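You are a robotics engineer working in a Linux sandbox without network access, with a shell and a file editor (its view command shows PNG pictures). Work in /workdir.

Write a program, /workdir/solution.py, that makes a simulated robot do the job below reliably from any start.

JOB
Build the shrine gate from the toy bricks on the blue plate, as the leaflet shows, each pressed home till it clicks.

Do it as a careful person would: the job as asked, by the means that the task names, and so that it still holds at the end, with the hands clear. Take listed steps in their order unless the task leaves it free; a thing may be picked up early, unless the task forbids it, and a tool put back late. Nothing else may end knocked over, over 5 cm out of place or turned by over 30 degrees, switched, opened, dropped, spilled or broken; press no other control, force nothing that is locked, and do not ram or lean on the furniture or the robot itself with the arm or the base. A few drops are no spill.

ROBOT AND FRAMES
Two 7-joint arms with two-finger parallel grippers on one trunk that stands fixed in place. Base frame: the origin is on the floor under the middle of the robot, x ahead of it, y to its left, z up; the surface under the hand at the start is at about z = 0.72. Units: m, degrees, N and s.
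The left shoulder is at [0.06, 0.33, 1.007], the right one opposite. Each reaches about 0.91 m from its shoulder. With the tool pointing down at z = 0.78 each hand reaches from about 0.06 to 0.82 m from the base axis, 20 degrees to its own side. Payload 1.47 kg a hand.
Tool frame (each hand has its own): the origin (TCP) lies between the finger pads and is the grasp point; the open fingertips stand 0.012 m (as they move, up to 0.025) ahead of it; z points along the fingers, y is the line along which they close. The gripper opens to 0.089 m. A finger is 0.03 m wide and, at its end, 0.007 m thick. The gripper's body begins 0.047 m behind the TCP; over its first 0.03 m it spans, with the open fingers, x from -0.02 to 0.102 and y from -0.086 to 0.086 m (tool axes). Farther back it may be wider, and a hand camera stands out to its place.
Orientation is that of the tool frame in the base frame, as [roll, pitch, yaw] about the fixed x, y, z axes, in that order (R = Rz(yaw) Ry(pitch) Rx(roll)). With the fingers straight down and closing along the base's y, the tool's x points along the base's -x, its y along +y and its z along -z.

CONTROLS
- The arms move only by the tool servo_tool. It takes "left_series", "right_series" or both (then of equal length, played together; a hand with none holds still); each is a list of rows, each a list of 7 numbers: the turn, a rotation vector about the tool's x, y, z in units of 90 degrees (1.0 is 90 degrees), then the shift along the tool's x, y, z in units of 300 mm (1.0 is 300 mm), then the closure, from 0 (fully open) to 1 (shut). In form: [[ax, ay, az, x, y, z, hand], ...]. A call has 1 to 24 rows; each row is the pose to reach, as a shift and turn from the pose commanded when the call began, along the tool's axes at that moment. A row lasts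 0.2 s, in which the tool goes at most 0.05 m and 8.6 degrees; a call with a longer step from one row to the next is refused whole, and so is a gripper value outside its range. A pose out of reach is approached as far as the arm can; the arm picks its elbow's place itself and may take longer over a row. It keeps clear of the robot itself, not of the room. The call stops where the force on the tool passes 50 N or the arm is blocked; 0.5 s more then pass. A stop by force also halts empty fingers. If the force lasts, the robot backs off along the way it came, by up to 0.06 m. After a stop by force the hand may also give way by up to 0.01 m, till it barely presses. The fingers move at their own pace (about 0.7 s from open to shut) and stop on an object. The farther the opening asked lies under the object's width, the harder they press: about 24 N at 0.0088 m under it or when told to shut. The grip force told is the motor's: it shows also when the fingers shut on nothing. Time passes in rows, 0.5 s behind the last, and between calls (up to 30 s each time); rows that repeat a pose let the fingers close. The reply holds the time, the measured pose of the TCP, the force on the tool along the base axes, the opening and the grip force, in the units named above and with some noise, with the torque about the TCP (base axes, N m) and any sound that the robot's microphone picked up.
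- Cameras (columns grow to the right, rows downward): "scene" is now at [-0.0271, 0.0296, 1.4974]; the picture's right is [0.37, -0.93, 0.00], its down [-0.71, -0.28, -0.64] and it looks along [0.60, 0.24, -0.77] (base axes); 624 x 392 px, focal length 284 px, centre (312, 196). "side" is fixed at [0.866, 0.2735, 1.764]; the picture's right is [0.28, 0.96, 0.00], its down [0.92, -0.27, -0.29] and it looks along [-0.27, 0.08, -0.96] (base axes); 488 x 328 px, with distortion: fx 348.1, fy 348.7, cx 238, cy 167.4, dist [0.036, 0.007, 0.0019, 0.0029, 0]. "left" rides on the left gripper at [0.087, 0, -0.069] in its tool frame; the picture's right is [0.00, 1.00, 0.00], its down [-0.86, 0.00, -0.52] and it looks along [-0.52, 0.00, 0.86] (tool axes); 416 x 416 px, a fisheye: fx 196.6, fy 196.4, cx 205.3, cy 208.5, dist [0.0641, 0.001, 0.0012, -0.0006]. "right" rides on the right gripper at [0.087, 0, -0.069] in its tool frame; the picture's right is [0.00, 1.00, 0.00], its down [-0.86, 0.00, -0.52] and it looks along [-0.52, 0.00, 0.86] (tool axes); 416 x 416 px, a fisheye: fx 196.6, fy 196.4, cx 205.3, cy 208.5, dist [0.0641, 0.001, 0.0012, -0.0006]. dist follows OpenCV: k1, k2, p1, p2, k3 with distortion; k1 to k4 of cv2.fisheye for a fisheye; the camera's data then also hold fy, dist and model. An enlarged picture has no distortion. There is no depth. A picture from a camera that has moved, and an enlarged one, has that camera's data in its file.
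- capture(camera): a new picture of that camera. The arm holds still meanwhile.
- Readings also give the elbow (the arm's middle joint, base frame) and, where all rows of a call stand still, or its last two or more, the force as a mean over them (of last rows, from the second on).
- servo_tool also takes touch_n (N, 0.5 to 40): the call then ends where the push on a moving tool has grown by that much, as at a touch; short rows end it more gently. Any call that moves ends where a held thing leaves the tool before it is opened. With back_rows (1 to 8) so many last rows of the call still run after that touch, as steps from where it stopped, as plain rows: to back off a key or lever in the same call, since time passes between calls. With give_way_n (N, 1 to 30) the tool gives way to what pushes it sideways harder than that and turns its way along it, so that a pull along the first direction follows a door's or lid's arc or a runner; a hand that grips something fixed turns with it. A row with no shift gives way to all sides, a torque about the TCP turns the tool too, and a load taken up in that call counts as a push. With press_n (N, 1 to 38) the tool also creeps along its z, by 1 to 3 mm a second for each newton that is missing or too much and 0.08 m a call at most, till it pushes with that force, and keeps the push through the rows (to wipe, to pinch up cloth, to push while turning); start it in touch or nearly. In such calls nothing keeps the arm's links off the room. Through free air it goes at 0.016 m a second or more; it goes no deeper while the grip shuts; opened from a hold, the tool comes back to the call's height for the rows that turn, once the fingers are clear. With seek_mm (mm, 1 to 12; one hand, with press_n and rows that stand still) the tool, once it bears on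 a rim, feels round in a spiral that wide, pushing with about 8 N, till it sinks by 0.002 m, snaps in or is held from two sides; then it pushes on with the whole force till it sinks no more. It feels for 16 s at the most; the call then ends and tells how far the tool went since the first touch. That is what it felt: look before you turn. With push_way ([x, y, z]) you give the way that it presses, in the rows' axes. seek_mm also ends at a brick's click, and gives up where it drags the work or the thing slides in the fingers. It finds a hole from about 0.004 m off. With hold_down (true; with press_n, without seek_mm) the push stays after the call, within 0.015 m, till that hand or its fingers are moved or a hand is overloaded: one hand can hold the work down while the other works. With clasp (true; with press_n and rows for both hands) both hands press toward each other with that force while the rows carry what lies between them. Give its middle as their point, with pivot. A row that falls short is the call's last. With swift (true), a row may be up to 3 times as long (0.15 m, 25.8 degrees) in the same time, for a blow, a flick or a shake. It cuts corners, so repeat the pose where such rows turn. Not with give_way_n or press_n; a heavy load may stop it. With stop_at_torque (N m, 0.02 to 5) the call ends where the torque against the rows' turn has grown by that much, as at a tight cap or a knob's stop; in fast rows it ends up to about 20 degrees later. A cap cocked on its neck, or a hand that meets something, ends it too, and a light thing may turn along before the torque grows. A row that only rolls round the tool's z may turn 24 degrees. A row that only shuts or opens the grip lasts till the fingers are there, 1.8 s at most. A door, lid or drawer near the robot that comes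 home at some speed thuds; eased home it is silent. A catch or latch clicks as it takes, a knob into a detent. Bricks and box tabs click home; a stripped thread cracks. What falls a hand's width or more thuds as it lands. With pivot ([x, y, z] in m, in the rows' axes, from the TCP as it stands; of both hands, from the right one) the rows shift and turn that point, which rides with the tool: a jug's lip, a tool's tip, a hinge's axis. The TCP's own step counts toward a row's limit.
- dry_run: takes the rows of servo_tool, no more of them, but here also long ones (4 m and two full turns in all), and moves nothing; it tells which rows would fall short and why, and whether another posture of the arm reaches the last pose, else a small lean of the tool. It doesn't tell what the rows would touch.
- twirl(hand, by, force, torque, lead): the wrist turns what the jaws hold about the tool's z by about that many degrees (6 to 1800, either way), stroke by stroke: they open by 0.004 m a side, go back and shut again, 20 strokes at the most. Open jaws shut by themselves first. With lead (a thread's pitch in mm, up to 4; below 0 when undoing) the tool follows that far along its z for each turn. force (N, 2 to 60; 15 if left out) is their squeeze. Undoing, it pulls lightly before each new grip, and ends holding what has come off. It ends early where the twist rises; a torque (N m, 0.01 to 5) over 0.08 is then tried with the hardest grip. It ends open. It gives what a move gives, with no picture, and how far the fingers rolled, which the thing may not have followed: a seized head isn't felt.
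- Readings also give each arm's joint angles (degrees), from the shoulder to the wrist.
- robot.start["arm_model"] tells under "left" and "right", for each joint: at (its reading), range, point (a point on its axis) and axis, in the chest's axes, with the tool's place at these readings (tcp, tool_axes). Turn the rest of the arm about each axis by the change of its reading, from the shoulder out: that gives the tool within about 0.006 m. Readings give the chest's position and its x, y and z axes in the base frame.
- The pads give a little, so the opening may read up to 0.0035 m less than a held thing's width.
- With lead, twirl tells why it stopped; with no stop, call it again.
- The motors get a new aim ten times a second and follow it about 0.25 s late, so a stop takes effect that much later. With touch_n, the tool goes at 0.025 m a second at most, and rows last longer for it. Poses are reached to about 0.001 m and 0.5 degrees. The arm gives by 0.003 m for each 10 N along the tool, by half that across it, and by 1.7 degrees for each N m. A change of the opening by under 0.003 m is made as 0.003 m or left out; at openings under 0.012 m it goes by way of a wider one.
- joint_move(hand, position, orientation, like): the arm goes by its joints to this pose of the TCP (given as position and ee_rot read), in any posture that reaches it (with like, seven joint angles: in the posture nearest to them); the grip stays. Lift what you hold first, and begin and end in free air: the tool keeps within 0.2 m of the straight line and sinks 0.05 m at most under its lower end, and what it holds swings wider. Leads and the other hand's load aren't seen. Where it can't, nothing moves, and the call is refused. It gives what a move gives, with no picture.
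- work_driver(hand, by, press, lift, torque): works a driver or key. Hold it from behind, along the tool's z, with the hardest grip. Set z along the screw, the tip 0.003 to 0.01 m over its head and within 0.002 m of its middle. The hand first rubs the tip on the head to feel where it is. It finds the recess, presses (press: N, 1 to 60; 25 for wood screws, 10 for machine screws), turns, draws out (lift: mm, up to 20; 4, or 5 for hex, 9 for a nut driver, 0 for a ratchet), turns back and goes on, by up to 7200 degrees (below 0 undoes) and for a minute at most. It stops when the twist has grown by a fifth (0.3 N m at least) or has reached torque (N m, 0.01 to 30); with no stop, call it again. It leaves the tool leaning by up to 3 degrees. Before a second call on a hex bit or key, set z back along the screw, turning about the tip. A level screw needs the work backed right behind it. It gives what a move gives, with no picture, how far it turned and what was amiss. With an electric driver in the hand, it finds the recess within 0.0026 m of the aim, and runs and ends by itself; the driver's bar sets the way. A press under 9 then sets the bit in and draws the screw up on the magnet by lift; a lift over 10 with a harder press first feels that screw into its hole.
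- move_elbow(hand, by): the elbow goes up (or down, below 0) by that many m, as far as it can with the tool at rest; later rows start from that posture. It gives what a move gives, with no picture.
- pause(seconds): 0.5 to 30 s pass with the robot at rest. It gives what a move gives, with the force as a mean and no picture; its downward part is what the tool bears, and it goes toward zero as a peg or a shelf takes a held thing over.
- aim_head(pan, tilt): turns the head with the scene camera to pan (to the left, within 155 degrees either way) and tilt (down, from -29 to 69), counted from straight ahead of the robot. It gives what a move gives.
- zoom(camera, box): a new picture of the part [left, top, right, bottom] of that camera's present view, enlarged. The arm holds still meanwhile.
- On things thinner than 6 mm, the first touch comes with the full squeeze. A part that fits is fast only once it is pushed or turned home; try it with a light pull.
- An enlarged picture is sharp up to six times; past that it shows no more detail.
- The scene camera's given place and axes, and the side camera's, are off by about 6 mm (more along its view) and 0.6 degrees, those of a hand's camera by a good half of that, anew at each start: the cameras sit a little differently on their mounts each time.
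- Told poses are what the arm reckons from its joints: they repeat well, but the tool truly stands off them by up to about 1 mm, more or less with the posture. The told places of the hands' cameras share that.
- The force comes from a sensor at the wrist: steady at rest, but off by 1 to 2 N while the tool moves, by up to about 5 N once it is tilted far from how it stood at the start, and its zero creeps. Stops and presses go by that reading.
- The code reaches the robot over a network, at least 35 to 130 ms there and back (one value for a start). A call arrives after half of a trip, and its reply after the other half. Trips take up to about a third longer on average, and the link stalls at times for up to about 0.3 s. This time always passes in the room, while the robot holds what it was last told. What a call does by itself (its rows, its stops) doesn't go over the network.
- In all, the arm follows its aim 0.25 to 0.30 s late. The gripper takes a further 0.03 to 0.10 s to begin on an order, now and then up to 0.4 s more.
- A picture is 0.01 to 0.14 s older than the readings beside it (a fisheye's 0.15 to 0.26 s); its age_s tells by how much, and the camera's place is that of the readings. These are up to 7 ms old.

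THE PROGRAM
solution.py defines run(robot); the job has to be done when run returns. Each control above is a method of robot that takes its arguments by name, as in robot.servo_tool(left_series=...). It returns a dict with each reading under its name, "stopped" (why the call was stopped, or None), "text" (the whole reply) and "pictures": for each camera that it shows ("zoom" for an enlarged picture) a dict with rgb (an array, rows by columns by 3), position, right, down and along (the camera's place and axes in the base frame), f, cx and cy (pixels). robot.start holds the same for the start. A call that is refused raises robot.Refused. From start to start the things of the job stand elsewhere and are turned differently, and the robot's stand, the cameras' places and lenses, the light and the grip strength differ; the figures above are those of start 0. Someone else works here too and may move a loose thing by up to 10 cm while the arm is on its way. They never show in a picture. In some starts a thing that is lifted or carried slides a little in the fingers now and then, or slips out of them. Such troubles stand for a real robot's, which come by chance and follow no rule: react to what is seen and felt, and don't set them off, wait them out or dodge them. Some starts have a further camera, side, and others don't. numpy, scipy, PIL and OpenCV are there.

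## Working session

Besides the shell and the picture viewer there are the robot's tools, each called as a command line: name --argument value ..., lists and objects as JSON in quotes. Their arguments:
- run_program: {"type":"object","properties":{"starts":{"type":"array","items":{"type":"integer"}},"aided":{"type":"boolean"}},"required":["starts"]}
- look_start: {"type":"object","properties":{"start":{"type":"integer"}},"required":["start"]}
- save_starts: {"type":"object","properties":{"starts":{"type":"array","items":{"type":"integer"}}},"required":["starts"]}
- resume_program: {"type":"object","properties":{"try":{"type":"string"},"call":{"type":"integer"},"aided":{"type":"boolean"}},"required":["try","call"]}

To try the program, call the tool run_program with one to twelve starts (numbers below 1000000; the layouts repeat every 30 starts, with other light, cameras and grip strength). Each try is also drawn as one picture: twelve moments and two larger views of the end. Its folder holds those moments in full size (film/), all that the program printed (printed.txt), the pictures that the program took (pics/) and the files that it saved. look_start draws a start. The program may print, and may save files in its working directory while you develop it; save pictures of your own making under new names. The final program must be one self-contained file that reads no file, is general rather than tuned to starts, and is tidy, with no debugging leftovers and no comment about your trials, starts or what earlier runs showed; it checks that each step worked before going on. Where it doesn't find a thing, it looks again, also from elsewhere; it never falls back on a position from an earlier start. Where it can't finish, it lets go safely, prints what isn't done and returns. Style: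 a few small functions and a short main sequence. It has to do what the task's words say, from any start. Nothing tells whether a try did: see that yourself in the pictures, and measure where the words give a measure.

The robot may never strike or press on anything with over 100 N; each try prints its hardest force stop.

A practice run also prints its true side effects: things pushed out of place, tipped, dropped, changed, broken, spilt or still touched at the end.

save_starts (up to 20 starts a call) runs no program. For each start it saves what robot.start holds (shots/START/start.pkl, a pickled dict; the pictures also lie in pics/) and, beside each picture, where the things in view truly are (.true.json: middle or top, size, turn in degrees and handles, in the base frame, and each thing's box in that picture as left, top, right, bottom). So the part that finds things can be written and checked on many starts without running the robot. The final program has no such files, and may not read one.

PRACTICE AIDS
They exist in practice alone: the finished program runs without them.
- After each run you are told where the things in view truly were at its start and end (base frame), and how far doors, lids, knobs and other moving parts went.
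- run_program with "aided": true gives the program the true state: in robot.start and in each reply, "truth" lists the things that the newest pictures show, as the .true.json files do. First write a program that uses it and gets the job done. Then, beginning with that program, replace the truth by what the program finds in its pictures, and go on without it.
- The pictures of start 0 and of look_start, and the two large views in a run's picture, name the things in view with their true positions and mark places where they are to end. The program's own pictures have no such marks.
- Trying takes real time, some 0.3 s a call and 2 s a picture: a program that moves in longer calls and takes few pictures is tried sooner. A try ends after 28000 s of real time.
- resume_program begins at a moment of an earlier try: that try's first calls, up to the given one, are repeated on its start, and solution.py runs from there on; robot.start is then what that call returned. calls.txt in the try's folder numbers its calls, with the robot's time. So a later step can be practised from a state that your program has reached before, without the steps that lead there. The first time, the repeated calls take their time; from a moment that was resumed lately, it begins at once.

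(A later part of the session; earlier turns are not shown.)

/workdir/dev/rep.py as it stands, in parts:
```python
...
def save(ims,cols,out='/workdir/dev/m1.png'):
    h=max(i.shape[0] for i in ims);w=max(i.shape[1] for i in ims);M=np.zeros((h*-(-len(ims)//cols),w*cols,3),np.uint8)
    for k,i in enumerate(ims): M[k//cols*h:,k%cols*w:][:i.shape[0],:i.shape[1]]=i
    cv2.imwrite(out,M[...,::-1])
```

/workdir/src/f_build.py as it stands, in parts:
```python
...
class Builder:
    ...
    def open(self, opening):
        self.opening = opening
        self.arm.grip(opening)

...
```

run_program --starts '[200,201,202,203,204,205,206,207,208,209,210,211]'

```text
start 200: the program ran to its end; ended at 884 s after 478 calls; force stops 0; side effects: none; picture: runs/038_start200/film.png
truly, at the start (base frame, m): blue base plate middle [0.665, 0.349, 0.725], turned 75.0 degrees; grey two-by-two brick middle [0.691, 0.613, 0.732], turned -100.0 degrees; grey two-by-two brick middle [0.515, 0.006, 0.732], turned -57.0 degrees; red two-by-two brick middle [0.56, 0.436, 0.732], turned -67.0 degrees; red two-by-two brick middle [0.629, 0.631, 0.732], turned -75.0 degrees; red two-by-two brick middle [0.5, 0.364, 0.732], turned -119.0 degrees; red two-by-two brick middle [0.657, 0.225, 0.732], turned -107.0 degrees; red two-by-eight building plate middle [0.429, 0.198, 0.725], turned -82.0 degrees; yellow two-by-two brick middle [0.532, 0.543, 0.732], turned -84.0 degrees; red two-by-two brick middle [0.673, 0.477, 0.732], turned -100.0 degrees; red two-by-two brick middle [0.673, 0.542, 0.732], turned 119.0 degrees; red two-by-eight brick middle [0.695, 0.034, 0.732], turned 114.0 degrees; black two-by-four brick middle [0.509, 0.258, 0.732], turned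 -107.0 degrees; black two-by-three sloped brick middle [0.75, 0.184, 0.732], turned -66.0 degrees; black two-by-three sloped brick middle [0.811, 0.475, 0.732], turned 122.0 degrees; leaflet middle [0.327, 0.519, 0.853], turned 88.0 degrees
truly, at the end (base frame, m): blue base plate middle [0.662, 0.349, 0.725], turned 76.0 degrees; grey two-by-two brick middle [0.67, 0.38, 0.738], turned 166.0 degrees; grey two-by-two brick middle [0.654, 0.318, 0.738], turned -104.0 degrees; red two-by-two brick middle [0.67, 0.38, 0.777], turned -14.0 degrees; red two-by-two brick middle [0.654, 0.318, 0.802], turned 166.0 degrees; red two-by-two brick middle [0.67, 0.38, 0.802], turned -14.0 degrees; red two-by-two brick middle [0.67, 0.38, 0.757], turned -14.0 degrees; red two-by-eight building plate middle [0.662, 0.349, 0.789], turned -104.0 degrees; yellow two-by-two brick middle [0.662, 0.349, 0.802], turned 166.0 degrees; red two-by-two brick middle [0.654, 0.318, 0.757], turned 166.0 degrees; red two-by-two brick middle [0.654, 0.318, 0.777], turned 166.0 degrees; red two-by-eight brick middle [0.662, 0.349, 0.821], turned 76.0 degrees; black two-by-four brick middle [0.662, 0.349, 0.841], turned -104.0 degrees; black two-by-three sloped brick middle [0.648, 0.294, 0.841], turned -104.0 degrees; black two-by-three sloped brick middle [0.676, 0.403, 0.841], turned 76.0 degrees; leaflet middle [0.327, 0.519, 0.853], turned 88.0 degrees
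Setback: the left arm did not get where it should (stopped in row 3 (left hand): the held thing left the tool; the commanded pose is now the measured one).
The shrine gate is built.

start 201: the program ran to its end; ended at 736 s after 438 calls; force stops 0; side effects: none; picture: runs/038_start201/film.png
truly, at the start (base frame, m): blue base plate middle [0.696, 0.339, 0.725], turned 77.0 degrees; grey two-by-two brick middle [0.653, 0.561, 0.732], turned -76.0 degrees; grey two-by-two brick middle [0.738, -0.009, 0.732], turned -60.0 degrees; red two-by-two brick middle [0.603, 0.336, 0.732], turned -86.0 degrees; red two-by-two brick middle [0.582, 0.602, 0.732], turned -97.0 degrees; red two-by-two brick middle [0.612, 0.439, 0.732], turned -91.0 degrees; red two-by-two brick middle [0.601, 0.252, 0.732], turned -66.0 degrees; red two-by-eight building plate middle [0.553, 0.035, 0.725], turned -91.0 degrees; yellow two-by-two brick middle [0.497, 0.355, 0.732], turned -80.0 degrees; red two-by-two brick middle [0.689, 0.485, 0.732], turned -59.0 degrees; red two-by-two brick middle [0.553, 0.498, 0.732], turned 119.0 degrees; red two-by-eight brick middle [0.668, 0.116, 0.732], turned 88.0 degrees; black two-by-four brick middle [0.508, 0.286, 0.732], turned -63.0 degrees; black two-by-three sloped brick middle [0.609, 0.149, 0.732], turned -82.0 degrees; black two-by-three sloped brick middle [0.805, 0.475, 0.732], turned 83.0 degrees; leaflet middle [0.308, 0.4, 0.853], turned 88.0 degrees
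truly, at the end (base frame, m): blue base plate middle [0.691, 0.337, 0.725], turned 77.0 degrees; grey two-by-two brick middle [0.698, 0.368, 0.738], turned -13.0 degrees; grey two-by-two brick middle [0.683, 0.305, 0.738], turned 77.0 degrees; red two-by-two brick middle [0.698, 0.368, 0.757], turned -13.0 degrees; red two-by-two brick middle [0.683, 0.306, 0.802], turned 167.0 degrees; red two-by-two brick middle [0.698, 0.368, 0.777], turned -13.0 degrees; red two-by-two brick middle [0.683, 0.305, 0.757], turned -13.0 degrees; red two-by-eight building plate middle [0.691, 0.337, 0.789], turned -103.0 degrees; yellow two-by-two brick middle [0.691, 0.337, 0.802], turned -103.0 degrees; red two-by-two brick middle [0.683, 0.306, 0.777], turned -13.0 degrees; red two-by-two brick middle [0.698, 0.368, 0.802], turned 167.0 degrees; red two-by-eight brick middle [0.691, 0.337, 0.821], turned 77.0 degrees; black two-by-four brick middle [0.691, 0.337, 0.841], turned -103.0 degrees; black two-by-three sloped brick middle [0.704, 0.391, 0.841], turned 77.0 degrees; black two-by-three sloped brick middle [0.678, 0.282, 0.841], turned -103.0 degrees; leaflet middle [0.308, 0.4, 0.853], turned 88.0 degrees
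The shrine gate is built.

start 202: the program ran to its end; ended at 959 s after 533 calls; force stops 0; side effects: none; picture: runs/038_start202/film.png
truly, at the start (base frame, m): blue base plate middle [0.676, 0.339, 0.725], turned 71.0 degrees; grey two-by-two brick middle [0.596, 0.578, 0.732], turned -94.0 degrees; grey two-by-two brick middle [0.695, 0.042, 0.732], turned -79.0 degrees; red two-by-two brick middle [0.555, 0.411, 0.732], turned -90.0 degrees; red two-by-two brick middle [0.582, 0.662, 0.732], turned -50.0 degrees; red two-by-two brick middle [0.576, 0.342, 0.732], turned -84.0 degrees; red two-by-two brick middle [0.645, 0.123, 0.732], turned -107.0 degrees; red two-by-eight building plate middle [0.481, 0.071, 0.725], turned -105.0 degrees; yellow two-by-two brick middle [0.544, 0.542, 0.732], turned -75.0 degrees; red two-by-two brick middle [0.736, 0.502, 0.732], turned -124.0 degrees; red two-by-two brick middle [0.649, 0.482, 0.732], turned 88.0 degrees; red two-by-eight brick middle [0.807, 0.135, 0.732], turned 104.0 degrees; black two-by-four brick middle [0.563, 0.264, 0.732], turned -88.0 degrees; black two-by-three sloped brick middle [0.679, 0.195, 0.732], turned -73.0 degrees; black two-by-three sloped brick middle [0.81, 0.47, 0.732], turned 51.0 degrees; leaflet middle [0.388, 0.395, 0.853], turned 92.0 degrees
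truly, at the end (base frame, m): blue base plate middle [0.671, 0.337, 0.725], turned 72.0 degrees; grey two-by-two brick middle [0.681, 0.368, 0.738], turned 162.0 degrees; grey two-by-two brick middle [0.662, 0.307, 0.738], turned -18.0 degrees; red two-by-two brick middle [0.662, 0.307, 0.757], turned -18.0 degrees; red two-by-two brick middle [0.662, 0.307, 0.802], turned 162.0 degrees; red two-by-two brick middle [0.681, 0.368, 0.757], turned -18.0 degrees; red two-by-two brick middle [0.681, 0.368, 0.802], turned -18.0 degrees; red two-by-eight building plate middle [0.671, 0.337, 0.789], turned -108.0 degrees; yellow two-by-two brick middle [0.671, 0.337, 0.802], turned -18.0 degrees; red two-by-two brick middle [0.661, 0.307, 0.776], turned -108.0 degrees; red two-by-two brick middle [0.681, 0.368, 0.777], turned 162.0 degrees; red two-by-eight brick middle [0.671, 0.337, 0.821], turned 72.0 degrees; black two-by-four brick middle [0.671, 0.337, 0.841], turned -108.0 degrees; black two-by-three sloped brick middle [0.688, 0.391, 0.841], turned 72.0 degrees; black two-by-three sloped brick middle [0.654, 0.284, 0.84], turned -108.0 degrees; leaflet middle [0.388, 0.395, 0.853], turned 92.0 degrees
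Setback: the black 2x3 slope is not in the fingers.
Setback: a finger met something on the way down.
Setback: a finger met something on the way down.
Setback: a finger met something on the way down.
The shrine gate is built.

start 203: the program ran to its end; ended at 755 s after 432 calls; force stops 0; side effects: none; picture: runs/038_start203/film.png
truly, at the start (base frame, m): blue base plate middle [0.632, 0.303, 0.725], turned 85.0 degrees; grey two-by-two brick middle [0.741, 0.534, 0.732], turned -101.0 degrees; grey two-by-two brick middle [0.57, 0.013, 0.732], turned -82.0 degrees; red two-by-two brick middle [0.583, 0.428, 0.732], turned -75.0 degrees; red two-by-two brick middle [0.69, 0.636, 0.732], turned -94.0 degrees; red two-by-two brick middle [0.523, 0.357, 0.732], turned -89.0 degrees; red two-by-two brick middle [0.592, 0.138, 0.732], turned -68.0 degrees; red two-by-eight building plate middle [0.454, 0.19, 0.725], turned -84.0 degrees; yellow two-by-two brick middle [0.543, 0.52, 0.732], turned -97.0 degrees; red two-by-two brick middle [0.763, 0.474, 0.732], turned -87.0 degrees; red two-by-two brick middle [0.506, 0.433, 0.732], turned 72.0 degrees; red two-by-eight brick middle [0.709, 0.029, 0.732], turned 126.0 degrees; black two-by-four brick middle [0.516, 0.292, 0.732], turned -90.0 degrees; black two-by-three sloped brick middle [0.712, 0.146, 0.732], turned -74.0 degrees; black two-by-three sloped brick middle [0.812, 0.546, 0.732], turned 105.0 degrees; leaflet middle [0.318, 0.557, 0.853], turned 91.0 degrees
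truly, at the end (base frame, m): blue base plate middle [0.628, 0.303, 0.725], turned 86.0 degrees; grey two-by-two brick middle [0.626, 0.271, 0.738], turned -94.0 degrees; grey two-by-two brick middle [0.631, 0.335, 0.738], turned -4.0 degrees; red two-by-two brick middle [0.631, 0.335, 0.757], turned -4.0 degrees; red two-by-two brick middle [0.626, 0.271, 0.802], turned -4.0 degrees; red two-by-two brick middle [0.631, 0.335, 0.777], turned -94.0 degrees; red two-by-two brick middle [0.626, 0.271, 0.777], turned -94.0 degrees; red two-by-eight building plate middle [0.628, 0.303, 0.789], turned -94.0 degrees; yellow two-by-two brick middle [0.628, 0.303, 0.802], turned 176.0 degrees; red two-by-two brick middle [0.631, 0.335, 0.802], turned 176.0 degrees; red two-by-two brick middle [0.626, 0.271, 0.757], turned -4.0 degrees; red two-by-eight brick middle [0.628, 0.303, 0.821], turned 86.0 degrees; black two-by-four brick middle [0.628, 0.303, 0.841], turned -94.0 degrees; black two-by-three sloped brick middle [0.632, 0.359, 0.841], turned 86.0 degrees; black two-by-three sloped brick middle [0.624, 0.247, 0.841], turned -94.0 degrees
Setback: the red 2x2 brick is not where it was seen.
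The shrine gate is built.

start 204: the program ran to its end; ended at 836 s after 484 calls; force stops 0; side effects: none; picture: runs/038_start204/film.png
truly, at the start (base frame, m): blue base plate middle [0.675, 0.333, 0.725], turned 93.0 degrees; grey two-by-two brick middle [0.732, 0.575, 0.732], turned -112.0 degrees; grey two-by-two brick middle [0.741, -0.009, 0.732], turned -91.0 degrees; red two-by-two brick middle [0.6, 0.454, 0.732], turned -72.0 degrees; red two-by-two brick middle [0.714, 0.664, 0.732], turned -91.0 degrees; red two-by-two brick middle [0.555, 0.374, 0.732], turned -88.0 degrees; red two-by-two brick middle [0.55, 0.155, 0.732], turned -81.0 degrees; red two-by-eight building plate middle [0.538, 0.049, 0.725], turned -94.0 degrees; yellow two-by-two brick middle [0.612, 0.559, 0.732], turned -83.0 degrees; red two-by-two brick middle [0.78, 0.376, 0.732], turned -73.0 degrees; red two-by-two brick middle [0.733, 0.505, 0.732], turned 83.0 degrees; red two-by-eight brick middle [0.708, 0.157, 0.732], turned 86.0 degrees; black two-by-four brick middle [0.6, 0.248, 0.732], turned -86.0 degrees; black two-by-three sloped brick middle [0.609, 0.17, 0.732], turned -76.0 degrees; black two-by-three sloped brick middle [0.558, 0.583, 0.732], turned 89.0 degrees; leaflet middle [0.383, 0.37, 0.853], turned 98.0 degrees
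truly, at the end (base frame, m): blue base plate middle [0.675, 0.332, 0.725], turned 93.0 degrees; grey two-by-two brick middle [0.673, 0.364, 0.738], turned -177.0 degrees; grey two-by-two brick middle [0.676, 0.3, 0.738], turned 3.0 degrees; red two-by-two brick middle [0.676, 0.3, 0.757], turned -177.0 degrees; red two-by-two brick middle [0.673, 0.364, 0.802], turned 3.0 degrees; red two-by-two brick middle [0.673, 0.364, 0.757], turned -177.0 degrees; red two-by-two brick middle [0.676, 0.3, 0.802], turned -177.0 degrees; red two-by-eight building plate middle [0.675, 0.332, 0.789], turned -87.0 degrees; yellow two-by-two brick middle [0.675, 0.332, 0.802], turned -177.0 degrees; red two-by-two brick middle [0.676, 0.3, 0.777], turned -177.0 degrees; red two-by-two brick middle [0.673, 0.364, 0.776], turned 3.0 degrees; red two-by-eight brick middle [0.675, 0.332, 0.821], turned 93.0 degrees; black two-by-four brick middle [0.675, 0.332, 0.841], turned -87.0 degrees; black two-by-three sloped brick middle [0.672, 0.388, 0.841], turned 93.0 degrees; black two-by-three sloped brick middle [0.678, 0.276, 0.841], turned -87.0 degrees; leaflet middle [0.383, 0.37, 0.853], turned 98.0 degrees
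The shrine gate is built.

start 205: the program ran to its end; ended at 769 s after 451 calls; force stops 1, the hardest at 50 N; side effects: none; picture: runs/038_start205/film.png
truly, at the start (base frame, m): blue base plate middle [0.688, 0.313, 0.725], turned 83.0 degrees; grey two-by-two brick middle [0.613, 0.567, 0.732], turned -115.0 degrees; grey two-by-two brick middle [0.635, -0.022, 0.732], turned -93.0 degrees; red two-by-two brick middle [0.609, 0.341, 0.732], turned -123.0 degrees; red two-by-two brick middle [0.496, 0.586, 0.732], turned -92.0 degrees; red two-by-two brick middle [0.61, 0.236, 0.732], turned -92.0 degrees; red two-by-two brick middle [0.619, 0.115, 0.732], turned -67.0 degrees; red two-by-eight building plate middle [0.483, 0.125, 0.725], turned -96.0 degrees; yellow two-by-two brick middle [0.629, 0.439, 0.732], turned -106.0 degrees; red two-by-two brick middle [0.565, 0.405, 0.732], turned -58.0 degrees; red two-by-two brick middle [0.51, 0.388, 0.732], turned 93.0 degrees; red two-by-eight brick middle [0.747, 0.129, 0.732], turned 98.0 degrees; black two-by-four brick middle [0.506, 0.265, 0.732], turned -119.0 degrees; black two-by-three sloped brick middle [0.686, 0.146, 0.732], turned -84.0 degrees; black two-by-three sloped brick middle [0.764, 0.561, 0.732], turned 72.0 degrees; leaflet middle [0.321, 0.504, 0.853], turned 85.0 degrees
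truly, at the end (base frame, m): blue base plate middle [0.677, 0.308, 0.725], turned 86.0 degrees; grey two-by-two brick middle [0.679, 0.34, 0.738], turned -94.0 degrees; grey two-by-two brick middle [0.675, 0.276, 0.738], turned -4.0 degrees; red two-by-two brick middle [0.68, 0.34, 0.802], turned -4.0 degrees; red two-by-two brick middle [0.675, 0.276, 0.802], turned 176.0 degrees; red two-by-two brick middle [0.679, 0.34, 0.757], turned -4.0 degrees; red two-by-two brick middle [0.675, 0.276, 0.777], turned -4.0 degrees; red two-by-eight building plate middle [0.677, 0.308, 0.789], turned -94.0 degrees; yellow two-by-two brick middle [0.677, 0.308, 0.802], turned 176.0 degrees; red two-by-two brick middle [0.675, 0.276, 0.757], turned -4.0 degrees; red two-by-two brick middle [0.68, 0.34, 0.777], turned 176.0 degrees; red two-by-eight brick middle [0.677, 0.308, 0.821], turned 86.0 degrees; black two-by-four brick middle [0.677, 0.308, 0.841], turned -94.0 degrees; black two-by-three sloped brick middle [0.681, 0.364, 0.841], turned 86.0 degrees; black two-by-three sloped brick middle [0.673, 0.252, 0.841], turned -94.0 degrees; leaflet middle [0.321, 0.504, 0.853], turned 85.0 degrees
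The shrine gate is built.

start 206: the program ran to its end; ended at 790 s after 451 calls; force stops 0; side effects: none; picture: runs/038_start206/film.png
truly, at the start (base frame, m): blue base plate middle [0.656, 0.319, 0.725], turned 102.0 degrees; grey two-by-two brick middle [0.596, 0.565, 0.732], turned -101.0 degrees; grey two-by-two brick middle [0.626, 0.074, 0.732], turned -112.0 degrees; red two-by-two brick middle [0.551, 0.415, 0.732], turned -101.0 degrees; red two-by-two brick middle [0.712, 0.637, 0.732], turned -87.0 degrees; red two-by-two brick middle [0.548, 0.357, 0.732], turned -88.0 degrees; red two-by-two brick middle [0.575, 0.169, 0.732], turned -126.0 degrees; red two-by-eight building plate middle [0.529, 0.056, 0.725], turned -125.0 degrees; yellow two-by-two brick middle [0.542, 0.466, 0.732], turned -94.0 degrees; red two-by-two brick middle [0.745, 0.46, 0.732], turned -64.0 degrees; red two-by-two brick middle [0.621, 0.47, 0.732], turned 64.0 degrees; red two-by-eight brick middle [0.778, 0.062, 0.732], turned 79.0 degrees; black two-by-four brick middle [0.562, 0.28, 0.732], turned -105.0 degrees; black two-by-three sloped brick middle [0.699, 0.068, 0.732], turned -120.0 degrees; black two-by-three sloped brick middle [0.74, 0.572, 0.732], turned 74.0 degrees; leaflet middle [0.36, 0.553, 0.853], turned 75.0 degrees
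truly, at the end (base frame, m): blue base plate middle [0.653, 0.319, 0.725], turned 103.0 degrees; grey two-by-two brick middle [0.66, 0.287, 0.738], turned -167.0 degrees; grey two-by-two brick middle [0.646, 0.35, 0.738], turned -167.0 degrees; red two-by-two brick middle [0.66, 0.287, 0.777], turned -77.0 degrees; red two-by-two brick middle [0.66, 0.288, 0.802], turned -167.0 degrees; red two-by-two brick middle [0.646, 0.35, 0.802], turned -77.0 degrees; red two-by-two brick middle [0.646, 0.35, 0.777], turned -167.0 degrees; red two-by-eight building plate middle [0.653, 0.319, 0.789], turned -77.0 degrees; yellow two-by-two brick middle [0.653, 0.319, 0.802], turned -167.0 degrees; red two-by-two brick middle [0.66, 0.287, 0.757], turned -167.0 degrees; red two-by-two brick middle [0.646, 0.35, 0.757], turned 13.0 degrees; red two-by-eight brick middle [0.653, 0.319, 0.821], turned 103.0 degrees; black two-by-four brick middle [0.653, 0.319, 0.841], turned -77.0 degrees; black two-by-three sloped brick middle [0.665, 0.264, 0.841], turned -77.0 degrees; black two-by-three sloped brick middle [0.641, 0.373, 0.841], turned 103.0 degrees; leaflet middle [0.36, 0.553, 0.853], turned 75.0 degrees
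The shrine gate is built.

start 207: the program ran to its end; ended at 776 s after 452 calls; force stops 0; side effects: none; picture: runs/038_start207/film.png
truly, at the start (base frame, m): blue base plate middle [0.637, 0.373, 0.725], turned 74.0 degrees; grey two-by-two brick middle [0.554, 0.568, 0.732], turned -65.0 degrees; grey two-by-two brick middle [0.619, 0.01, 0.732], turned -84.0 degrees; red two-by-two brick middle [0.539, 0.421, 0.732], turned -83.0 degrees; red two-by-two brick middle [0.547, 0.634, 0.732], turned -118.0 degrees; red two-by-two brick middle [0.532, 0.353, 0.732], turned -106.0 degrees; red two-by-two brick middle [0.552, 0.145, 0.732], turned -95.0 degrees; red two-by-eight building plate middle [0.431, 0.191, 0.725], turned -54.0 degrees; yellow two-by-two brick middle [0.546, 0.503, 0.732], turned -83.0 degrees; red two-by-two brick middle [0.696, 0.502, 0.732], turned -79.0 degrees; red two-by-two brick middle [0.622, 0.55, 0.732], turned 67.0 degrees; red two-by-eight brick middle [0.807, 0.183, 0.732], turned 120.0 degrees; black two-by-four brick middle [0.548, 0.264, 0.732], turned -99.0 degrees; black two-by-three sloped brick middle [0.658, 0.178, 0.732], turned -105.0 degrees; black two-by-three sloped brick middle [0.789, 0.565, 0.732], turned 86.0 degrees; leaflet middle [0.357, 0.541, 0.853], turned 102.0 degrees
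truly, at the end (base frame, m): blue base plate middle [0.633, 0.369, 0.725], turned 73.0 degrees; grey two-by-two brick middle [0.643, 0.399, 0.738], turned -17.0 degrees; grey two-by-two brick middle [0.624, 0.338, 0.738], turned -17.0 degrees; red two-by-two brick middle [0.642, 0.399, 0.802], turned -17.0 degrees; red two-by-two brick middle [0.624, 0.338, 0.777], turned -107.0 degrees; red two-by-two brick middle [0.624, 0.338, 0.802], turned 73.0 degrees; red two-by-two brick middle [0.643, 0.399, 0.777], turned -17.0 degrees; red two-by-eight building plate middle [0.633, 0.369, 0.789], turned -107.0 degrees; yellow two-by-two brick middle [0.633, 0.369, 0.802], turned -17.0 degrees; red two-by-two brick middle [0.643, 0.399, 0.757], turned -17.0 degrees; red two-by-two brick middle [0.624, 0.338, 0.757], turned -17.0 degrees; red two-by-eight brick middle [0.633, 0.369, 0.821], turned -107.0 degrees; black two-by-four brick middle [0.633, 0.369, 0.841], turned -107.0 degrees; black two-by-three sloped brick middle [0.616, 0.315, 0.841], turned -107.0 degrees; black two-by-three sloped brick middle [0.649, 0.422, 0.841], turned 73.0 degrees; leaflet middle [0.357, 0.541, 0.853], turned 102.0 degrees
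The shrine gate is built.

start 208: the program ran to its end; ended at 885 s after 496 calls; force stops 1, the hardest at 50 N; side effects: none; picture: runs/038_start208/film.png
truly, at the start (base frame, m): blue base plate middle [0.692, 0.324, 0.725], turned 85.0 degrees; grey two-by-two brick middle [0.618, 0.564, 0.732], turned -69.0 degrees; grey two-by-two brick middle [0.722, 0.042, 0.732], turned -125.0 degrees; red two-by-two brick middle [0.602, 0.457, 0.732], turned -85.0 degrees; red two-by-two brick middle [0.508, 0.553, 0.732], turned -110.0 degrees; red two-by-two brick middle [0.581, 0.373, 0.732], turned -90.0 degrees; red two-by-two brick middle [0.516, 0.171, 0.732], turned -72.0 degrees; red two-by-eight building plate middle [0.412, 0.214, 0.725], turned -110.0 degrees; yellow two-by-two brick middle [0.493, 0.444, 0.732], turned -104.0 degrees; red two-by-two brick middle [0.701, 0.491, 0.732], turned -56.0 degrees; red two-by-two brick middle [0.552, 0.482, 0.732], turned 96.0 degrees; red two-by-eight brick middle [0.798, 0.124, 0.732], turned 71.0 degrees; black two-by-four brick middle [0.592, 0.29, 0.732], turned -110.0 degrees; black two-by-three sloped brick middle [0.68, 0.167, 0.732], turned -101.0 degrees; black two-by-three sloped brick middle [0.749, 0.575, 0.732], turned 58.0 degrees; toy box middle [0.29, -0.062, 0.809], turned 90.0 degrees
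truly, at the end (base frame, m): blue base plate middle [0.688, 0.323, 0.725], turned 85.0 degrees; grey two-by-two brick middle [0.691, 0.355, 0.738], turned -5.0 degrees; grey two-by-two brick middle [0.685, 0.291, 0.738], turned -5.0 degrees; red two-by-two brick middle [0.685, 0.291, 0.757], turned 175.0 degrees; red two-by-two brick middle [0.685, 0.291, 0.802], turned 85.0 degrees; red two-by-two brick middle [0.691, 0.355, 0.757], turned -5.0 degrees; red two-by-two brick middle [0.691, 0.355, 0.802], turned -5.0 degrees; red two-by-eight building plate middle [0.688, 0.323, 0.789], turned -95.0 degrees; yellow two-by-two brick middle [0.688, 0.323, 0.802], turned 175.0 degrees; red two-by-two brick middle [0.691, 0.355, 0.777], turned -5.0 degrees; red two-by-two brick middle [0.685, 0.291, 0.777], turned -5.0 degrees; red two-by-eight brick middle [0.688, 0.323, 0.821], turned 85.0 degrees; black two-by-four brick middle [0.688, 0.323, 0.841], turned -95.0 degrees; black two-by-three sloped brick middle [0.693, 0.379, 0.841], turned 85.0 degrees; black two-by-three sloped brick middle [0.683, 0.267, 0.841], turned -95.0 degrees; toy mallet middle [0.25, -0.264, 0.859], turned 90.0 degrees
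Setback: the red 2x8 brick is not where it was seen.
The shrine gate is built.

start 209: the program ran to its end; ended at 876 s after 497 calls; force stops 1, the hardest at 50 N; side effects: none; picture: runs/038_start209/film.png
truly, at the start (base frame, m): blue base plate middle [0.653, 0.345, 0.725], turned 97.0 degrees; grey two-by-two brick middle [0.699, 0.621, 0.732], turned -119.0 degrees; grey two-by-two brick middle [0.617, 0.032, 0.732], turned -91.0 degrees; red two-by-two brick middle [0.485, 0.379, 0.732], turned -57.0 degrees; red two-by-two brick middle [0.478, 0.574, 0.732], turned -50.0 degrees; red two-by-two brick middle [0.575, 0.424, 0.732], turned -105.0 degrees; red two-by-two brick middle [0.494, 0.198, 0.732], turned -118.0 degrees; red two-by-eight building plate middle [0.51, 0.047, 0.725], turned -80.0 degrees; yellow two-by-two brick middle [0.514, 0.511, 0.732], turned -108.0 degrees; red two-by-two brick middle [0.811, 0.38, 0.732], turned -92.0 degrees; red two-by-two brick middle [0.683, 0.495, 0.732], turned 65.0 degrees; red two-by-eight brick middle [0.806, 0.1, 0.732], turned 124.0 degrees; black two-by-four brick middle [0.553, 0.262, 0.732], turned -82.0 degrees; black two-by-three sloped brick middle [0.645, 0.095, 0.732], turned -53.0 degrees; black two-by-three sloped brick middle [0.777, 0.473, 0.732], turned 121.0 degrees; leaflet middle [0.322, 0.516, 0.853], turned 88.0 degrees
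truly, at the end (base frame, m): blue base plate middle [0.649, 0.344, 0.725], turned 98.0 degrees; grey two-by-two brick middle [0.644, 0.376, 0.738], turned -82.0 degrees; grey two-by-two brick middle [0.654, 0.312, 0.738], turned 8.0 degrees; red two-by-two brick middle [0.644, 0.376, 0.802], turned 8.0 degrees; red two-by-two brick middle [0.653, 0.313, 0.802], turned -172.0 degrees; red two-by-two brick middle [0.653, 0.312, 0.777], turned -171.0 degrees; red two-by-two brick middle [0.644, 0.376, 0.777], turned -172.0 degrees; red two-by-eight building plate middle [0.649, 0.344, 0.789], turned -82.0 degrees; yellow two-by-two brick middle [0.649, 0.344, 0.802], turned -172.0 degrees; red two-by-two brick middle [0.654, 0.312, 0.757], turned -171.0 degrees; red two-by-two brick middle [0.644, 0.376, 0.757], turned 8.0 degrees; red two-by-eight brick middle [0.649, 0.344, 0.821], turned 98.0 degrees; black two-by-four brick middle [0.649, 0.344, 0.841], turned -82.0 degrees; black two-by-three sloped brick middle [0.641, 0.4, 0.841], turned 98.0 degrees; black two-by-three sloped brick middle [0.657, 0.289, 0.841], turned -82.0 degrees; leaflet middle [0.322, 0.516, 0.853], turned 88.0 degrees
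Setback: the red 2x2 brick is not where it was seen.
Setback: the left arm did not get where it should (stopped in row 3 (left hand): the held thing left the tool; the commanded pose is now the measured one).
The shrine gate is built.

start 210: the program ran to its end; ended at 737 s after 423 calls; force stops 0; side effects: none; picture: runs/038_start210/film.png
truly, at the start (base frame, m): blue base plate middle [0.696, 0.366, 0.725], turned 110.0 degrees; grey two-by-two brick middle [0.549, 0.57, 0.732], turned -62.0 degrees; grey two-by-two brick middle [0.653, -0.012, 0.732], turned -119.0 degrees; red two-by-two brick middle [0.557, 0.437, 0.732], turned -73.0 degrees; red two-by-two brick middle [0.61, 0.609, 0.732], turned -119.0 degrees; red two-by-two brick middle [0.602, 0.275, 0.732], turned -95.0 degrees; red two-by-two brick middle [0.483, 0.258, 0.732], turned -110.0 degrees; red two-by-eight building plate middle [0.463, 0.069, 0.725], turned -79.0 degrees; yellow two-by-two brick middle [0.517, 0.516, 0.732], turned -93.0 degrees; red two-by-two brick middle [0.705, 0.507, 0.732], turned -84.0 degrees; red two-by-two brick middle [0.646, 0.521, 0.732], turned 101.0 degrees; red two-by-eight brick middle [0.698, 0.097, 0.732], turned 76.0 degrees; black two-by-four brick middle [0.626, 0.199, 0.732], turned -108.0 degrees; black two-by-three sloped brick middle [0.7, 0.21, 0.732], turned -64.0 degrees; black two-by-three sloped brick middle [0.698, 0.567, 0.732], turned 86.0 degrees; leaflet middle [0.378, 0.575, 0.853], turned 91.0 degrees
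truly, at the end (base frame, m): blue base plate middle [0.693, 0.363, 0.725], turned 111.0 degrees; grey two-by-two brick middle [0.705, 0.333, 0.738], turned -159.0 degrees; grey two-by-two brick middle [0.681, 0.392, 0.738], turned -159.0 degrees; red two-by-two brick middle [0.681, 0.392, 0.757], turned -159.0 degrees; red two-by-two brick middle [0.705, 0.333, 0.802], turned 111.0 degrees; red two-by-two brick middle [0.705, 0.333, 0.777], turned -69.0 degrees; red two-by-two brick middle [0.681, 0.392, 0.802], turned 21.0 degrees; red two-by-eight building plate middle [0.693, 0.363, 0.789], turned -69.0 degrees; yellow two-by-two brick middle [0.693, 0.363, 0.802], turned -159.0 degrees; red two-by-two brick middle [0.681, 0.392, 0.777], turned -69.0 degrees; red two-by-two brick middle [0.705, 0.333, 0.757], turned 21.0 degrees; red two-by-eight brick middle [0.693, 0.363, 0.821], turned 111.0 degrees; black two-by-four brick middle [0.693, 0.363, 0.841], turned -69.0 degrees; black two-by-three sloped brick middle [0.673, 0.415, 0.841], turned 111.0 degrees; black two-by-three sloped brick middle [0.713, 0.31, 0.841], turned -69.0 degrees; leaflet middle [0.378, 0.575, 0.853], turned 91.0 degrees
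The shrine gate is built.

start 211: the program ran to its end; ended at 848 s after 478 calls; force stops 0; side effects: none; picture: runs/038_start211/film.png
truly, at the start (base frame, m): blue base plate middle [0.691, 0.347, 0.725], turned 75.0 degrees; grey two-by-two brick middle [0.629, 0.567, 0.732], turned -98.0 degrees; grey two-by-two brick middle [0.715, 0.034, 0.732], turned -55.0 degrees; red two-by-two brick middle [0.557, 0.438, 0.732], turned -65.0 degrees; red two-by-two brick middle [0.645, 0.689, 0.732], turned -111.0 degrees; red two-by-two brick middle [0.576, 0.291, 0.732], turned -67.0 degrees; red two-by-two brick middle [0.498, 0.208, 0.732], turned -91.0 degrees; red two-by-eight building plate middle [0.481, 0.092, 0.725], turned -81.0 degrees; yellow two-by-two brick middle [0.533, 0.525, 0.732], turned -93.0 degrees; red two-by-two brick middle [0.784, 0.461, 0.732], turned -89.0 degrees; red two-by-two brick middle [0.714, 0.494, 0.732], turned 80.0 degrees; red two-by-eight brick middle [0.701, 0.146, 0.732], turned 97.0 degrees; black two-by-four brick middle [0.63, 0.189, 0.732], turned -74.0 degrees; black two-by-three sloped brick middle [0.591, 0.087, 0.732], turned -94.0 degrees; black two-by-three sloped brick middle [0.739, 0.566, 0.732], turned 73.0 degrees; leaflet middle [0.35, 0.468, 0.853], turned 106.0 degrees
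truly, at the end (base frame, m): blue base plate middle [0.691, 0.347, 0.725], turned 75.0 degrees; grey two-by-two brick middle [0.699, 0.378, 0.738], turned 165.0 degrees; grey two-by-two brick middle [0.683, 0.316, 0.738], turned -105.0 degrees; red two-by-two brick middle [0.699, 0.378, 0.777], turned -15.0 degrees; red two-by-two brick middle [0.699, 0.378, 0.802], turned -105.0 degrees; red two-by-two brick middle [0.699, 0.378, 0.757], turned -15.0 degrees; red two-by-two brick middle [0.683, 0.316, 0.776], turned -105.0 degrees; red two-by-eight building plate middle [0.691, 0.347, 0.789], turned -105.0 degrees; yellow two-by-two brick middle [0.691, 0.347, 0.802], turned 165.0 degrees; red two-by-two brick middle [0.683, 0.316, 0.802], turned 165.0 degrees; red two-by-two brick middle [0.683, 0.316, 0.757], turned -15.0 degrees; red two-by-eight brick middle [0.691, 0.347, 0.821], turned 75.0 degrees; black two-by-four brick middle [0.691, 0.347, 0.841], turned -105.0 degrees; black two-by-three sloped brick middle [0.677, 0.293, 0.841], turned -105.0 degrees; black two-by-three sloped brick middle [0.705, 0.402, 0.841], turned 75.0 degrees; toy mallet middle [0.25, -0.264, 0.859], turned 90.0 degrees
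Setback: the left arm did not get where it should (stopped in row 3 (left hand): the held thing left the tool; the commanded pose is now the measured one).
The shrine gate is built.
```

View /workdir/runs/038_start202/film.png

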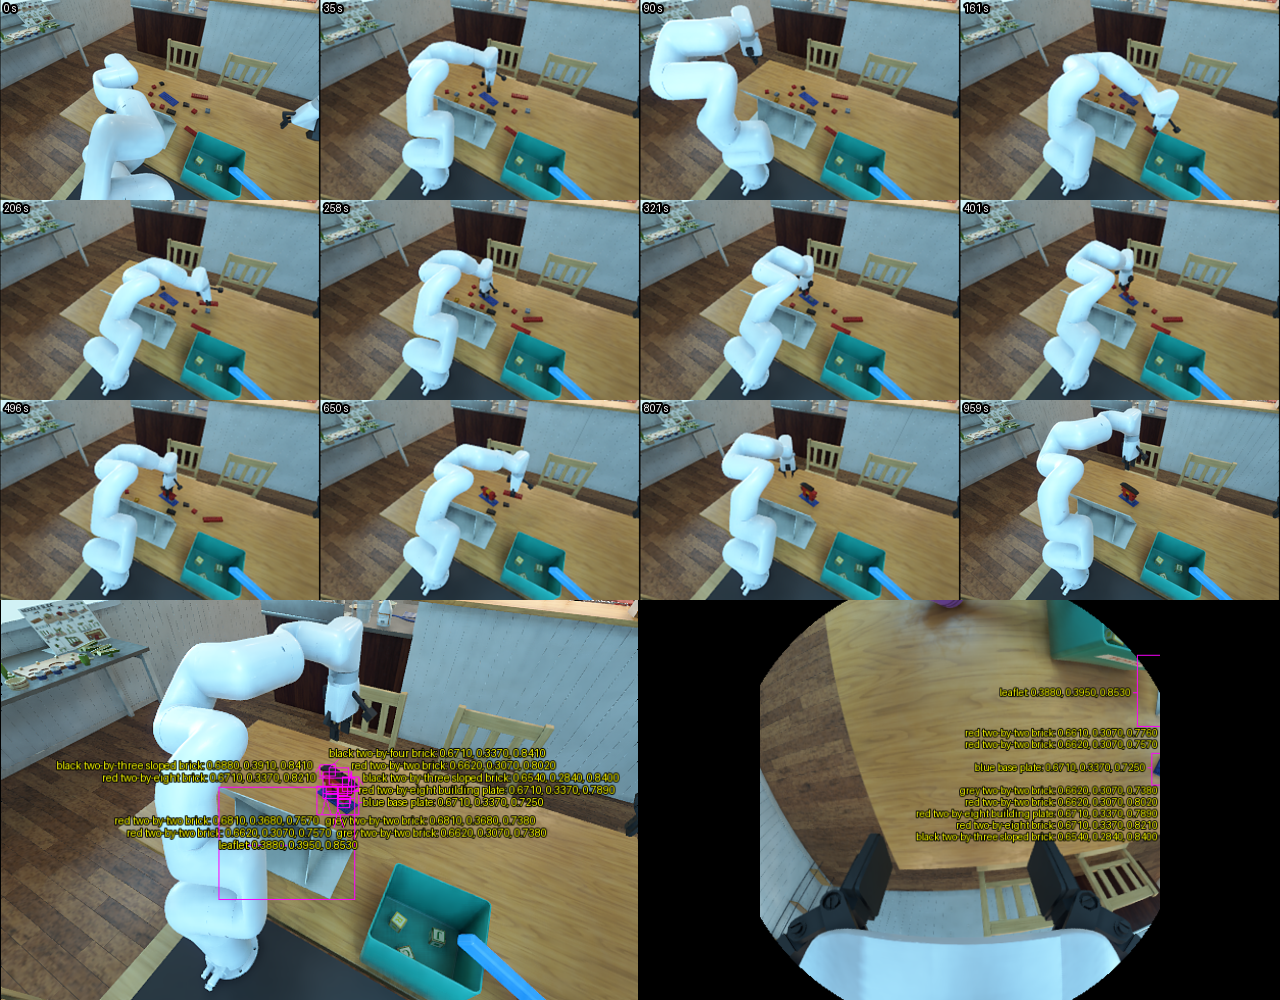

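```bash
cd /workdir; cp solution.py dev/solution_v6.py; rm -rf dev/src_v6; cp -r src dev/src_v6; ls runs/038_start202; ls runs/038_start202/pics | tail -60 | grep png | tr '\n' ' '; wc -l runs/038_start202/calls.txt; sed -n '400,470p' runs/038_start202/calls.txt | cut -c1-200
```

```text
calls.txt
film
film.png
pics
printed.txt
solution.py
449_zoom.png 464_zoom.png 473_zoom.png 479_zoom.png 480_zoom.png 493_zoom.png 501_left.png 502_zoom.png 504_left.png 505_zoom.png 507_left.png 508_zoom.png 513_zoom.png 521_left.png 522_zoom.png 524_left.png 525_zoom.png 527_left.png 528_zoom.png 533_zoom.png 540_left.png 541_zoom.png 543_left.png 544_zoom.png 547_left.png 548_zoom.png 553_zoom.png 561_zoom.png 567_zoom.png 568_zoom.png 533 runs/038_start202/calls.txt
400 718.7 s servo_tool
401 720.7 s servo_tool
402 720.8 s zoom
403 724.5 s servo_tool
404 729.2 s servo_tool
405 730.2 s servo_tool
406 731.2 s servo_tool
407 732.6 s servo_tool
408 732.7 s zoom
409 732.8 s zoom
410 737.7 s servo_tool
411 739.4 s servo_tool
412 740.4 s servo_tool
413 741.4 s servo_tool
414 742.4 s servo_tool
415 743.4 s servo_tool
416 744.4 s servo_tool
417 745.4 s servo_tool
418 746.4 s servo_tool
419 747.6 s servo_tool
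420 748.5 s servo_tool
421 750.2 s servo_tool
422 751.8 s servo_tool
423 754.0 s servo_tool
424 754.1 s zoom
425 755.4 s servo_tool
426 757.6 s servo_tool
427 758.6 s servo_tool
428 759.8 s servo_tool
429 761.5 s servo_tool
430 765.1 s servo_tool
431 769.4 s servo_tool
432 769.4 s zoom
433 772.5 s servo_tool
434 776.8 s servo_tool
435 777.8 s servo_tool
436 778.8 s servo_tool
437 780.2 s servo_tool
438 780.3 s zoom
439 780.4 s zoom
440 785.3 s servo_tool
441 787.1 s servo_tool
442 788.1 s servo_tool
443 789.1 s servo_tool
444 790.1 s servo_tool
445 791.1 s servo_tool
446 792.3 s servo_tool
447 793.5 s servo_tool
448 794.3 s servo_tool
449 795.9 s servo_tool
450 797.3 s servo_tool
451 799.5 s servo_tool
452 799.5 s zoom
453 800.8 s servo_tool
454 803.2 s servo_tool
455 804.9 s servo_tool
456 806.7 s servo_tool
457 809.5 s servo_tool
458 810.7 s servo_tool
459 810.7 s capture
460 810.8 s zoom
461 814.3 s servo_tool
462 814.3 s capture
463 814.4 s zoom
464 817.9 s servo_tool
465 818.0 s capture
466 818.1 s zoom
467 831.4 s servo_tool
468 834.1 s servo_tool
469 836.5 s servo_tool
470 838.7 s servo_tool
```

```bash
cd /workdir; python3 - <<'E'
from PIL import Image, ImageDraw
import glob
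names=['493_zoom','505_zoom','513_zoom','525_zoom','533_zoom','544_zoom','553_zoom','561_zoom']
W=400
im=Image.new('RGB',(4*W,2*W))
for i,n in enumerate(names):
    a=Image.open(f'runs/038_start202/pics/{n}.png').convert('RGB'); a.thumbnail((W,W))
    ImageDraw.Draw(a).text((4,4),n,fill='yellow'); im.paste(a,(i%4*W,i//4*W))
im.save('/tmp/m202.png')
E
sed -n '470,515p' runs/038_start202/calls.txt | tr '\n' ';'; echo; cat src/e_plan.py
```

```text
470 838.7 s servo_tool;471 838.7 s zoom;472 840.1 s servo_tool;473 842.4 s servo_tool;474 843.9 s servo_tool;475 846.3 s servo_tool;476 849.5 s servo_tool;477 850.7 s servo_tool;478 850.8 s capture;479 850.8 s zoom;480 854.5 s servo_tool;481 854.6 s capture;482 854.7 s zoom;483 859.4 s servo_tool;484 859.4 s capture;485 859.5 s zoom;486 871.0 s servo_tool;487 873.9 s servo_tool;488 876.6 s servo_tool;489 879.0 s servo_tool;490 879.0 s zoom;491 880.4 s servo_tool;492 882.7 s servo_tool;493 884.4 s servo_tool;494 886.2 s servo_tool;495 889.0 s servo_tool;496 890.2 s servo_tool;497 890.2 s capture;498 890.3 s zoom;499 893.8 s servo_tool;500 893.9 s capture;501 894.0 s zoom;502 897.5 s servo_tool;503 897.5 s capture;504 897.6 s zoom;505 909.9 s servo_tool;506 912.6 s servo_tool;507 915.0 s servo_tool;508 917.2 s servo_tool;509 917.3 s zoom;510 918.8 s servo_tool;511 921.0 s servo_tool;512 922.0 s servo_tool;513 923.2 s servo_tool;514 924.9 s servo_tool;515 928.7 s servo_tool;

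# ---------------------------------------------------------------- planning grasps and ways

PLAY = 0.010


@dataclass
class Grasp:
    """A pose of the tool and its opening for taking a piece, and how the piece then sits in the tool's frame."""
    piece: Piece
    tool: np.ndarray
    opening: float
    held: Piece


@functools.cache
def hand(opening):
    return HAND_BULK + fingers(opening)


def cheapest(options, further_cost):
    """Of (cost, option) pairs, the option whose cost and further cost add up to least, or None."""
    least, best = np.inf, None
    for cost, option in sorted(options, key=lambda item: item[0]):
        if cost < least and (total := cost + further_cost(option)) < least:
            least, best = total, option
    return best


def clearance(tool, solids, points):
    local = apply(inv(tool), points[norm(points[:, :2] - tool[:2, 3], axis=1) < 0.2])
    return min((local @ planes[:, :3].T + planes[:, 3]).max(1).min(initial=1) for planes in solids)


def strain(scene, tool):
    """By how much the arm is too straight or too folded in that pose, or its forearm too near the leaflet."""
    span = span_of(tool)
    return max(0, span - STRETCHED, FOLDED - span, 0.09 - scene.leaflet_gap(forearm(tool)))


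def crowding(scene, tool, opening, others):
    """The cost of sliding the hand into that pose: infinite where it does not reach or would touch something."""
    swivel = to_polar(tool)[3]
    if abs(swivel) > 140 * DEG or strain(scene, tool) or strain(scene, tool @ pose((0, 0, -0.05))):
        return np.inf
    points = apply(tool, hand(opening).points)
    room = scene.room_at(points).min()
    if points[:, 2].min() < TABLE + 0.0005 or room < -0.045:
        return np.inf
    gap = min(clearance(tool @ pose((0, 0, -back)), hand(opening).solids, others) for back in (0, 0.025, 0.05))
    cost = 1000 * max(0, 0.008 - gap) + 300 * max(0, 0.015 - room) + 60 * max(0, span_of(tool) - STRETCHED + 0.02)
    return cost + (swivel / (90 * DEG)) ** 4 if gap > 0.002 else np.inf


def grasp_at(piece, spot, width, tip_height, roll=0.0, pitch=0.0):
    """A grasp across the y of a spot on the piece's lowest face, with the lowest fingertip that high over it."""
    opening, pivot = round(width + PLAY, 4), spot @ level(0, 0, tip_height + 0.0115) @ DOWN
    rolled, pitched = pose(turn=(roll, 0, 0)), pose(turn=(0, pitch, 0))
    down = (rolled @ pitched)[2, :3]
    lowest = abs(down) @ (0.0155, opening / 2 + 0.007, tip_length(opening))
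    pitched = pitched @ pose((0, 0, (0.0115 - lowest) / down[2]))
    return Grasp(piece, pivot @ rolled @ pitched, opening, Piece(piece.kind, inv(pivot @ pitched) @ piece.pose))


def building_grasps(piece, step):
    """Upright grasps from which the piece can be pressed onto its seat, with the fingers off its neighbour."""
    kind = piece.kind
    tip_height = 0.001 if kind.height < BRICK else 0.005 if kind.sloped else 0.007
    alongs = [-0.006] if kind.sloped else [-0.002, 0.002] if step.beside else [0]
    for along, quarter in itertools.product(alongs, range(0, 4, 1 if kind.symmetry == 4 else 2)):
        yield grasp_at(piece, piece.pose @ level(0, 0, 0, quarter * np.pi / 2) @ level(along, 0, 0), kind.width, tip_height)


def fetching_grasps(piece):
    """Grasps of a piece that lies anyhow, leaning if need be, as (cost, maker of the grasp)."""
    kind = piece.kind
    middle = piece.pose @ pose((0, 0, kind.size[2] / 2))
    for turn in sorted(CUBE_TURNS, key=lambda turn: -(middle @ turn)[2, 2])[:4]:
        long, wide, high = abs(kind.size @ turn[:3, :3])
        if wide > FULL_OPENING - PLAY or kind.sloped and abs(turn[0, 1]) > 0.5 and turn[2, 2] > 0.5:
            continue
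        tip_heights = {max(0.0015, high - 0.03), max(0.003, high - 0.02), max(0.003, high - 0.015)}
        rolls = spread(2, 2) if wide > 0.05 else spread(20, 2) if piece.standing else spread(24, 8)
        for along, tip_height, roll, pitch in itertools.product(
                spread(max(0, long / 2 - 0.018), PITCH), tip_heights, rolls, range(-30, 61, 5)):
            bite = high - STUD * (turn[2, 2] > 0.5) - tip_height - (wide + 0.011) * np.sin(abs(roll) * DEG)
            spot = middle @ turn @ pose((along - 0.006 * kind.sloped * turn[0, 0], 0, -high / 2))
            cost = abs(pitch) / 10 + abs(roll) / 3 + 60 * abs(along) + 100 * tip_height + 50 * wide + 800 * max(0, 0.008 - bite)
            if bite > 0.0025:
                yield cost, functools.partial(grasp_at, piece, spot, wide, tip_height, roll * DEG, pitch * DEG)


@functools.cache
def ways_up(kind):
    """Rows of a cost and an up-direction in which a piece may be let go: on a face, or tilted so that it drops onto it."""
    found = []
    for turn in CUBE_TURNS:
        long, _, high = abs(kind.size @ turn[:3, :3])
        for tilt in np.arange(0, np.arctan2(long, high) - 12 * DEG, 4 * DEG):
            cost = 12 * (1 - turn[2, 2]) + 300 * (high - kind.size[2]) + 5 * tilt
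            found.append((cost, *apply(turn, (np.sin(tilt), 0, np.cos(tilt)))))
    return np.array(found)


def landing(held, opening):
    """The best way to set the held piece on the table, studs up if it can be done, as (cost, the tool's pose)."""
    ways = ways_up(held.kind)
    ups = ways[:, 1:] @ held.pose[:3, :3].T
    lowest, leans = (held.model.points @ ups.T).min(0), np.arccos(np.clip(-ups[:, 2], -1, 1))
    clear = ((hand(opening).points @ ups.T).min(0) > lowest + 0.0005) & (leans < 66 * DEG)
    best = np.argmin(ways[:, 0] + 2 * leans ** 2 + 100 * ~clear)
    turn = np.cross(ups[best], (0, 0, -1)) / np.sinc(leans[best] / np.pi)
    return ways[best, 0] + 2 * leans[best] ** 2 + 100 * ~clear[best], level(0, 0, TABLE - lowest[best]) @ DOWN @ pose(turn=turn)


def grasp_to_build(scene, pieces, step):
    """The best grasp of one of these pieces for building it in, or None."""
    options = [(10 * norm(piece.pose[:2, 3] - scene.base[:2, 3]), grasp)
               for piece in pieces if piece.standing for grasp in building_grasps(piece, step)]
    return cheapest(options, lambda grasp: crowding(scene, grasp.tool, grasp.opening, scene.obstacles(but=grasp.piece)))


def shut_out(scene, piece):
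    """Whether the piece is too far, or too near the gate as that grows, to be gripped for building."""
    last = max(index for index, step in enumerate(LEAFLET) if step.kind is piece.kind)
    gate = assembly(LEAFLET[:last]).at(scene.base).points
    return all(crowding(scene, grasp.tool, grasp.opening, gate) == np.inf for grasp in building_grasps(piece, LEAFLET[last]))


def grasp_to_fetch(scene, pieces):
    """The best grasp of one of these pieces for standing it in a better place, or None."""
    others = {piece: scene.obstacles(but=piece) for piece in pieces}

    def further_cost(make):
        grasp = make()
        cost = crowding(scene, grasp.tool, grasp.opening, others[grasp.piece])
        if cost == np.inf or clearance(np.eye(4), HAND_BULK.solids, grasp.held.model.points) < 0.004:
            return np.inf
        return cost + landing(grasp.held, grasp.opening)[0]

    make = cheapest([option for piece in pieces for option in fetching_grasps(piece)], further_cost)
    return make and make()


def free_spot(scene, held, opening, tool):
    """A pose of the tool that sets the held piece down, not far from the tool's present one, with room around it.

    A piece that does not come down level and studs up needs more room, to fall over or to be taken again.
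    """
    rest, others = landing(held, opening)[1], scene.obstacles()
    need, radii = (1, 0.56 + spread(0.1, 0.02)) if (rest @ held.pose)[2, 2] > 0.99 else (2, 0.62 + spread(0.04, 0.02))
    targets = np.array([level(*SHOULDER[:2], 0, bearing) @ level(radius, 0, 0, swivel) @ rest for radius, bearing, swivel
                        in grid(radii, spread(51 * DEG, 3 * DEG), spread(120 * DEG, 30 * DEG))])
    outline = held.model.points[held.model.straight][::12]
    points = np.concatenate([apply(target, outline) for target in targets])
    tops, gaps = scene.gaps_at(points)
    tops[0] = TABLE + LEAFLET[-1].seat[2, 3]
    cramped = (300 * np.maximum(0, need * 0.03 + 0.4 * (tops - TABLE) - gaps).max(0)
               + 150 * np.maximum(0, need * 0.08 - scene.room_at(points))).reshape(len(targets), -1).max(1)
    costs = cramped + 8 * norm(targets[:, :2, 3] - tool[:2, 3], axis=1) - targets[:, :3, 0] @ tool[:3, 0]
    target = cheapest(zip(costs, targets), lambda target: crowding(scene, target, opening, others))
    if target is None:
        raise Setback(f"there is no room to set the {held.kind.name} down")
    return target


def route(scene, start, end, load):
    """Poses that take the hand and its load over the pieces and round the leaflet, no higher than need be."""
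    first, last = to_polar(start), to_polar(end)

    def sweep(*leg):
        return [from_polar(polar) for polar in np.linspace(*leg, 12)]

    def height(*leg):
        points = np.concatenate([apply(raised(tool, -tool[2, 3]), load) for tool in sweep(*leg)])
        tops, gaps = scene.gaps_at(points)
        return (np.where(gaps < 0.025, tops, TABLE + BRICK).max(0) + 0.02 - points[:, 2]).max()

    def tightness(middle):
        return sum(max(0, 0.03 - scene.room_at(apply(tool, load)).min()) + 3 * strain(scene, tool)
                   for tool in sweep(first, middle) + sweep(middle, last))

    middles = [(first + np.repeat(shares, 3) * (last - first) + (bulge, 0, 0, 0, 0, 0)) * (1, 1, 1, 1, lean, lean)
               for *shares, lean, bulge in itertools.product((0.5, 0, 1), (0.5, 0, 1), (1, 0), (0, 0.03, 0.06))]
    middle = cheapest([(0.03 * norm(2 * middle - first - last), middle) for middle in middles], tightness)
    heights = height(first, middle), height(middle, last)
    for polar, least in ((first, heights[0]), (middle, max(heights)), (last, heights[1])):
        polar[2] = max(polar[2], least)
        polar[0] -= max(0, span_of(from_polar(polar)) - STRETCHED + 0.002)
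    stops = map(from_polar, (first, middle, last) if norm(2 * middle - first - last) > 0.004 else (first, last))
    return [stop for stop in stops if min(norm(stop - start), norm(stop - end)) > 0.004]
```

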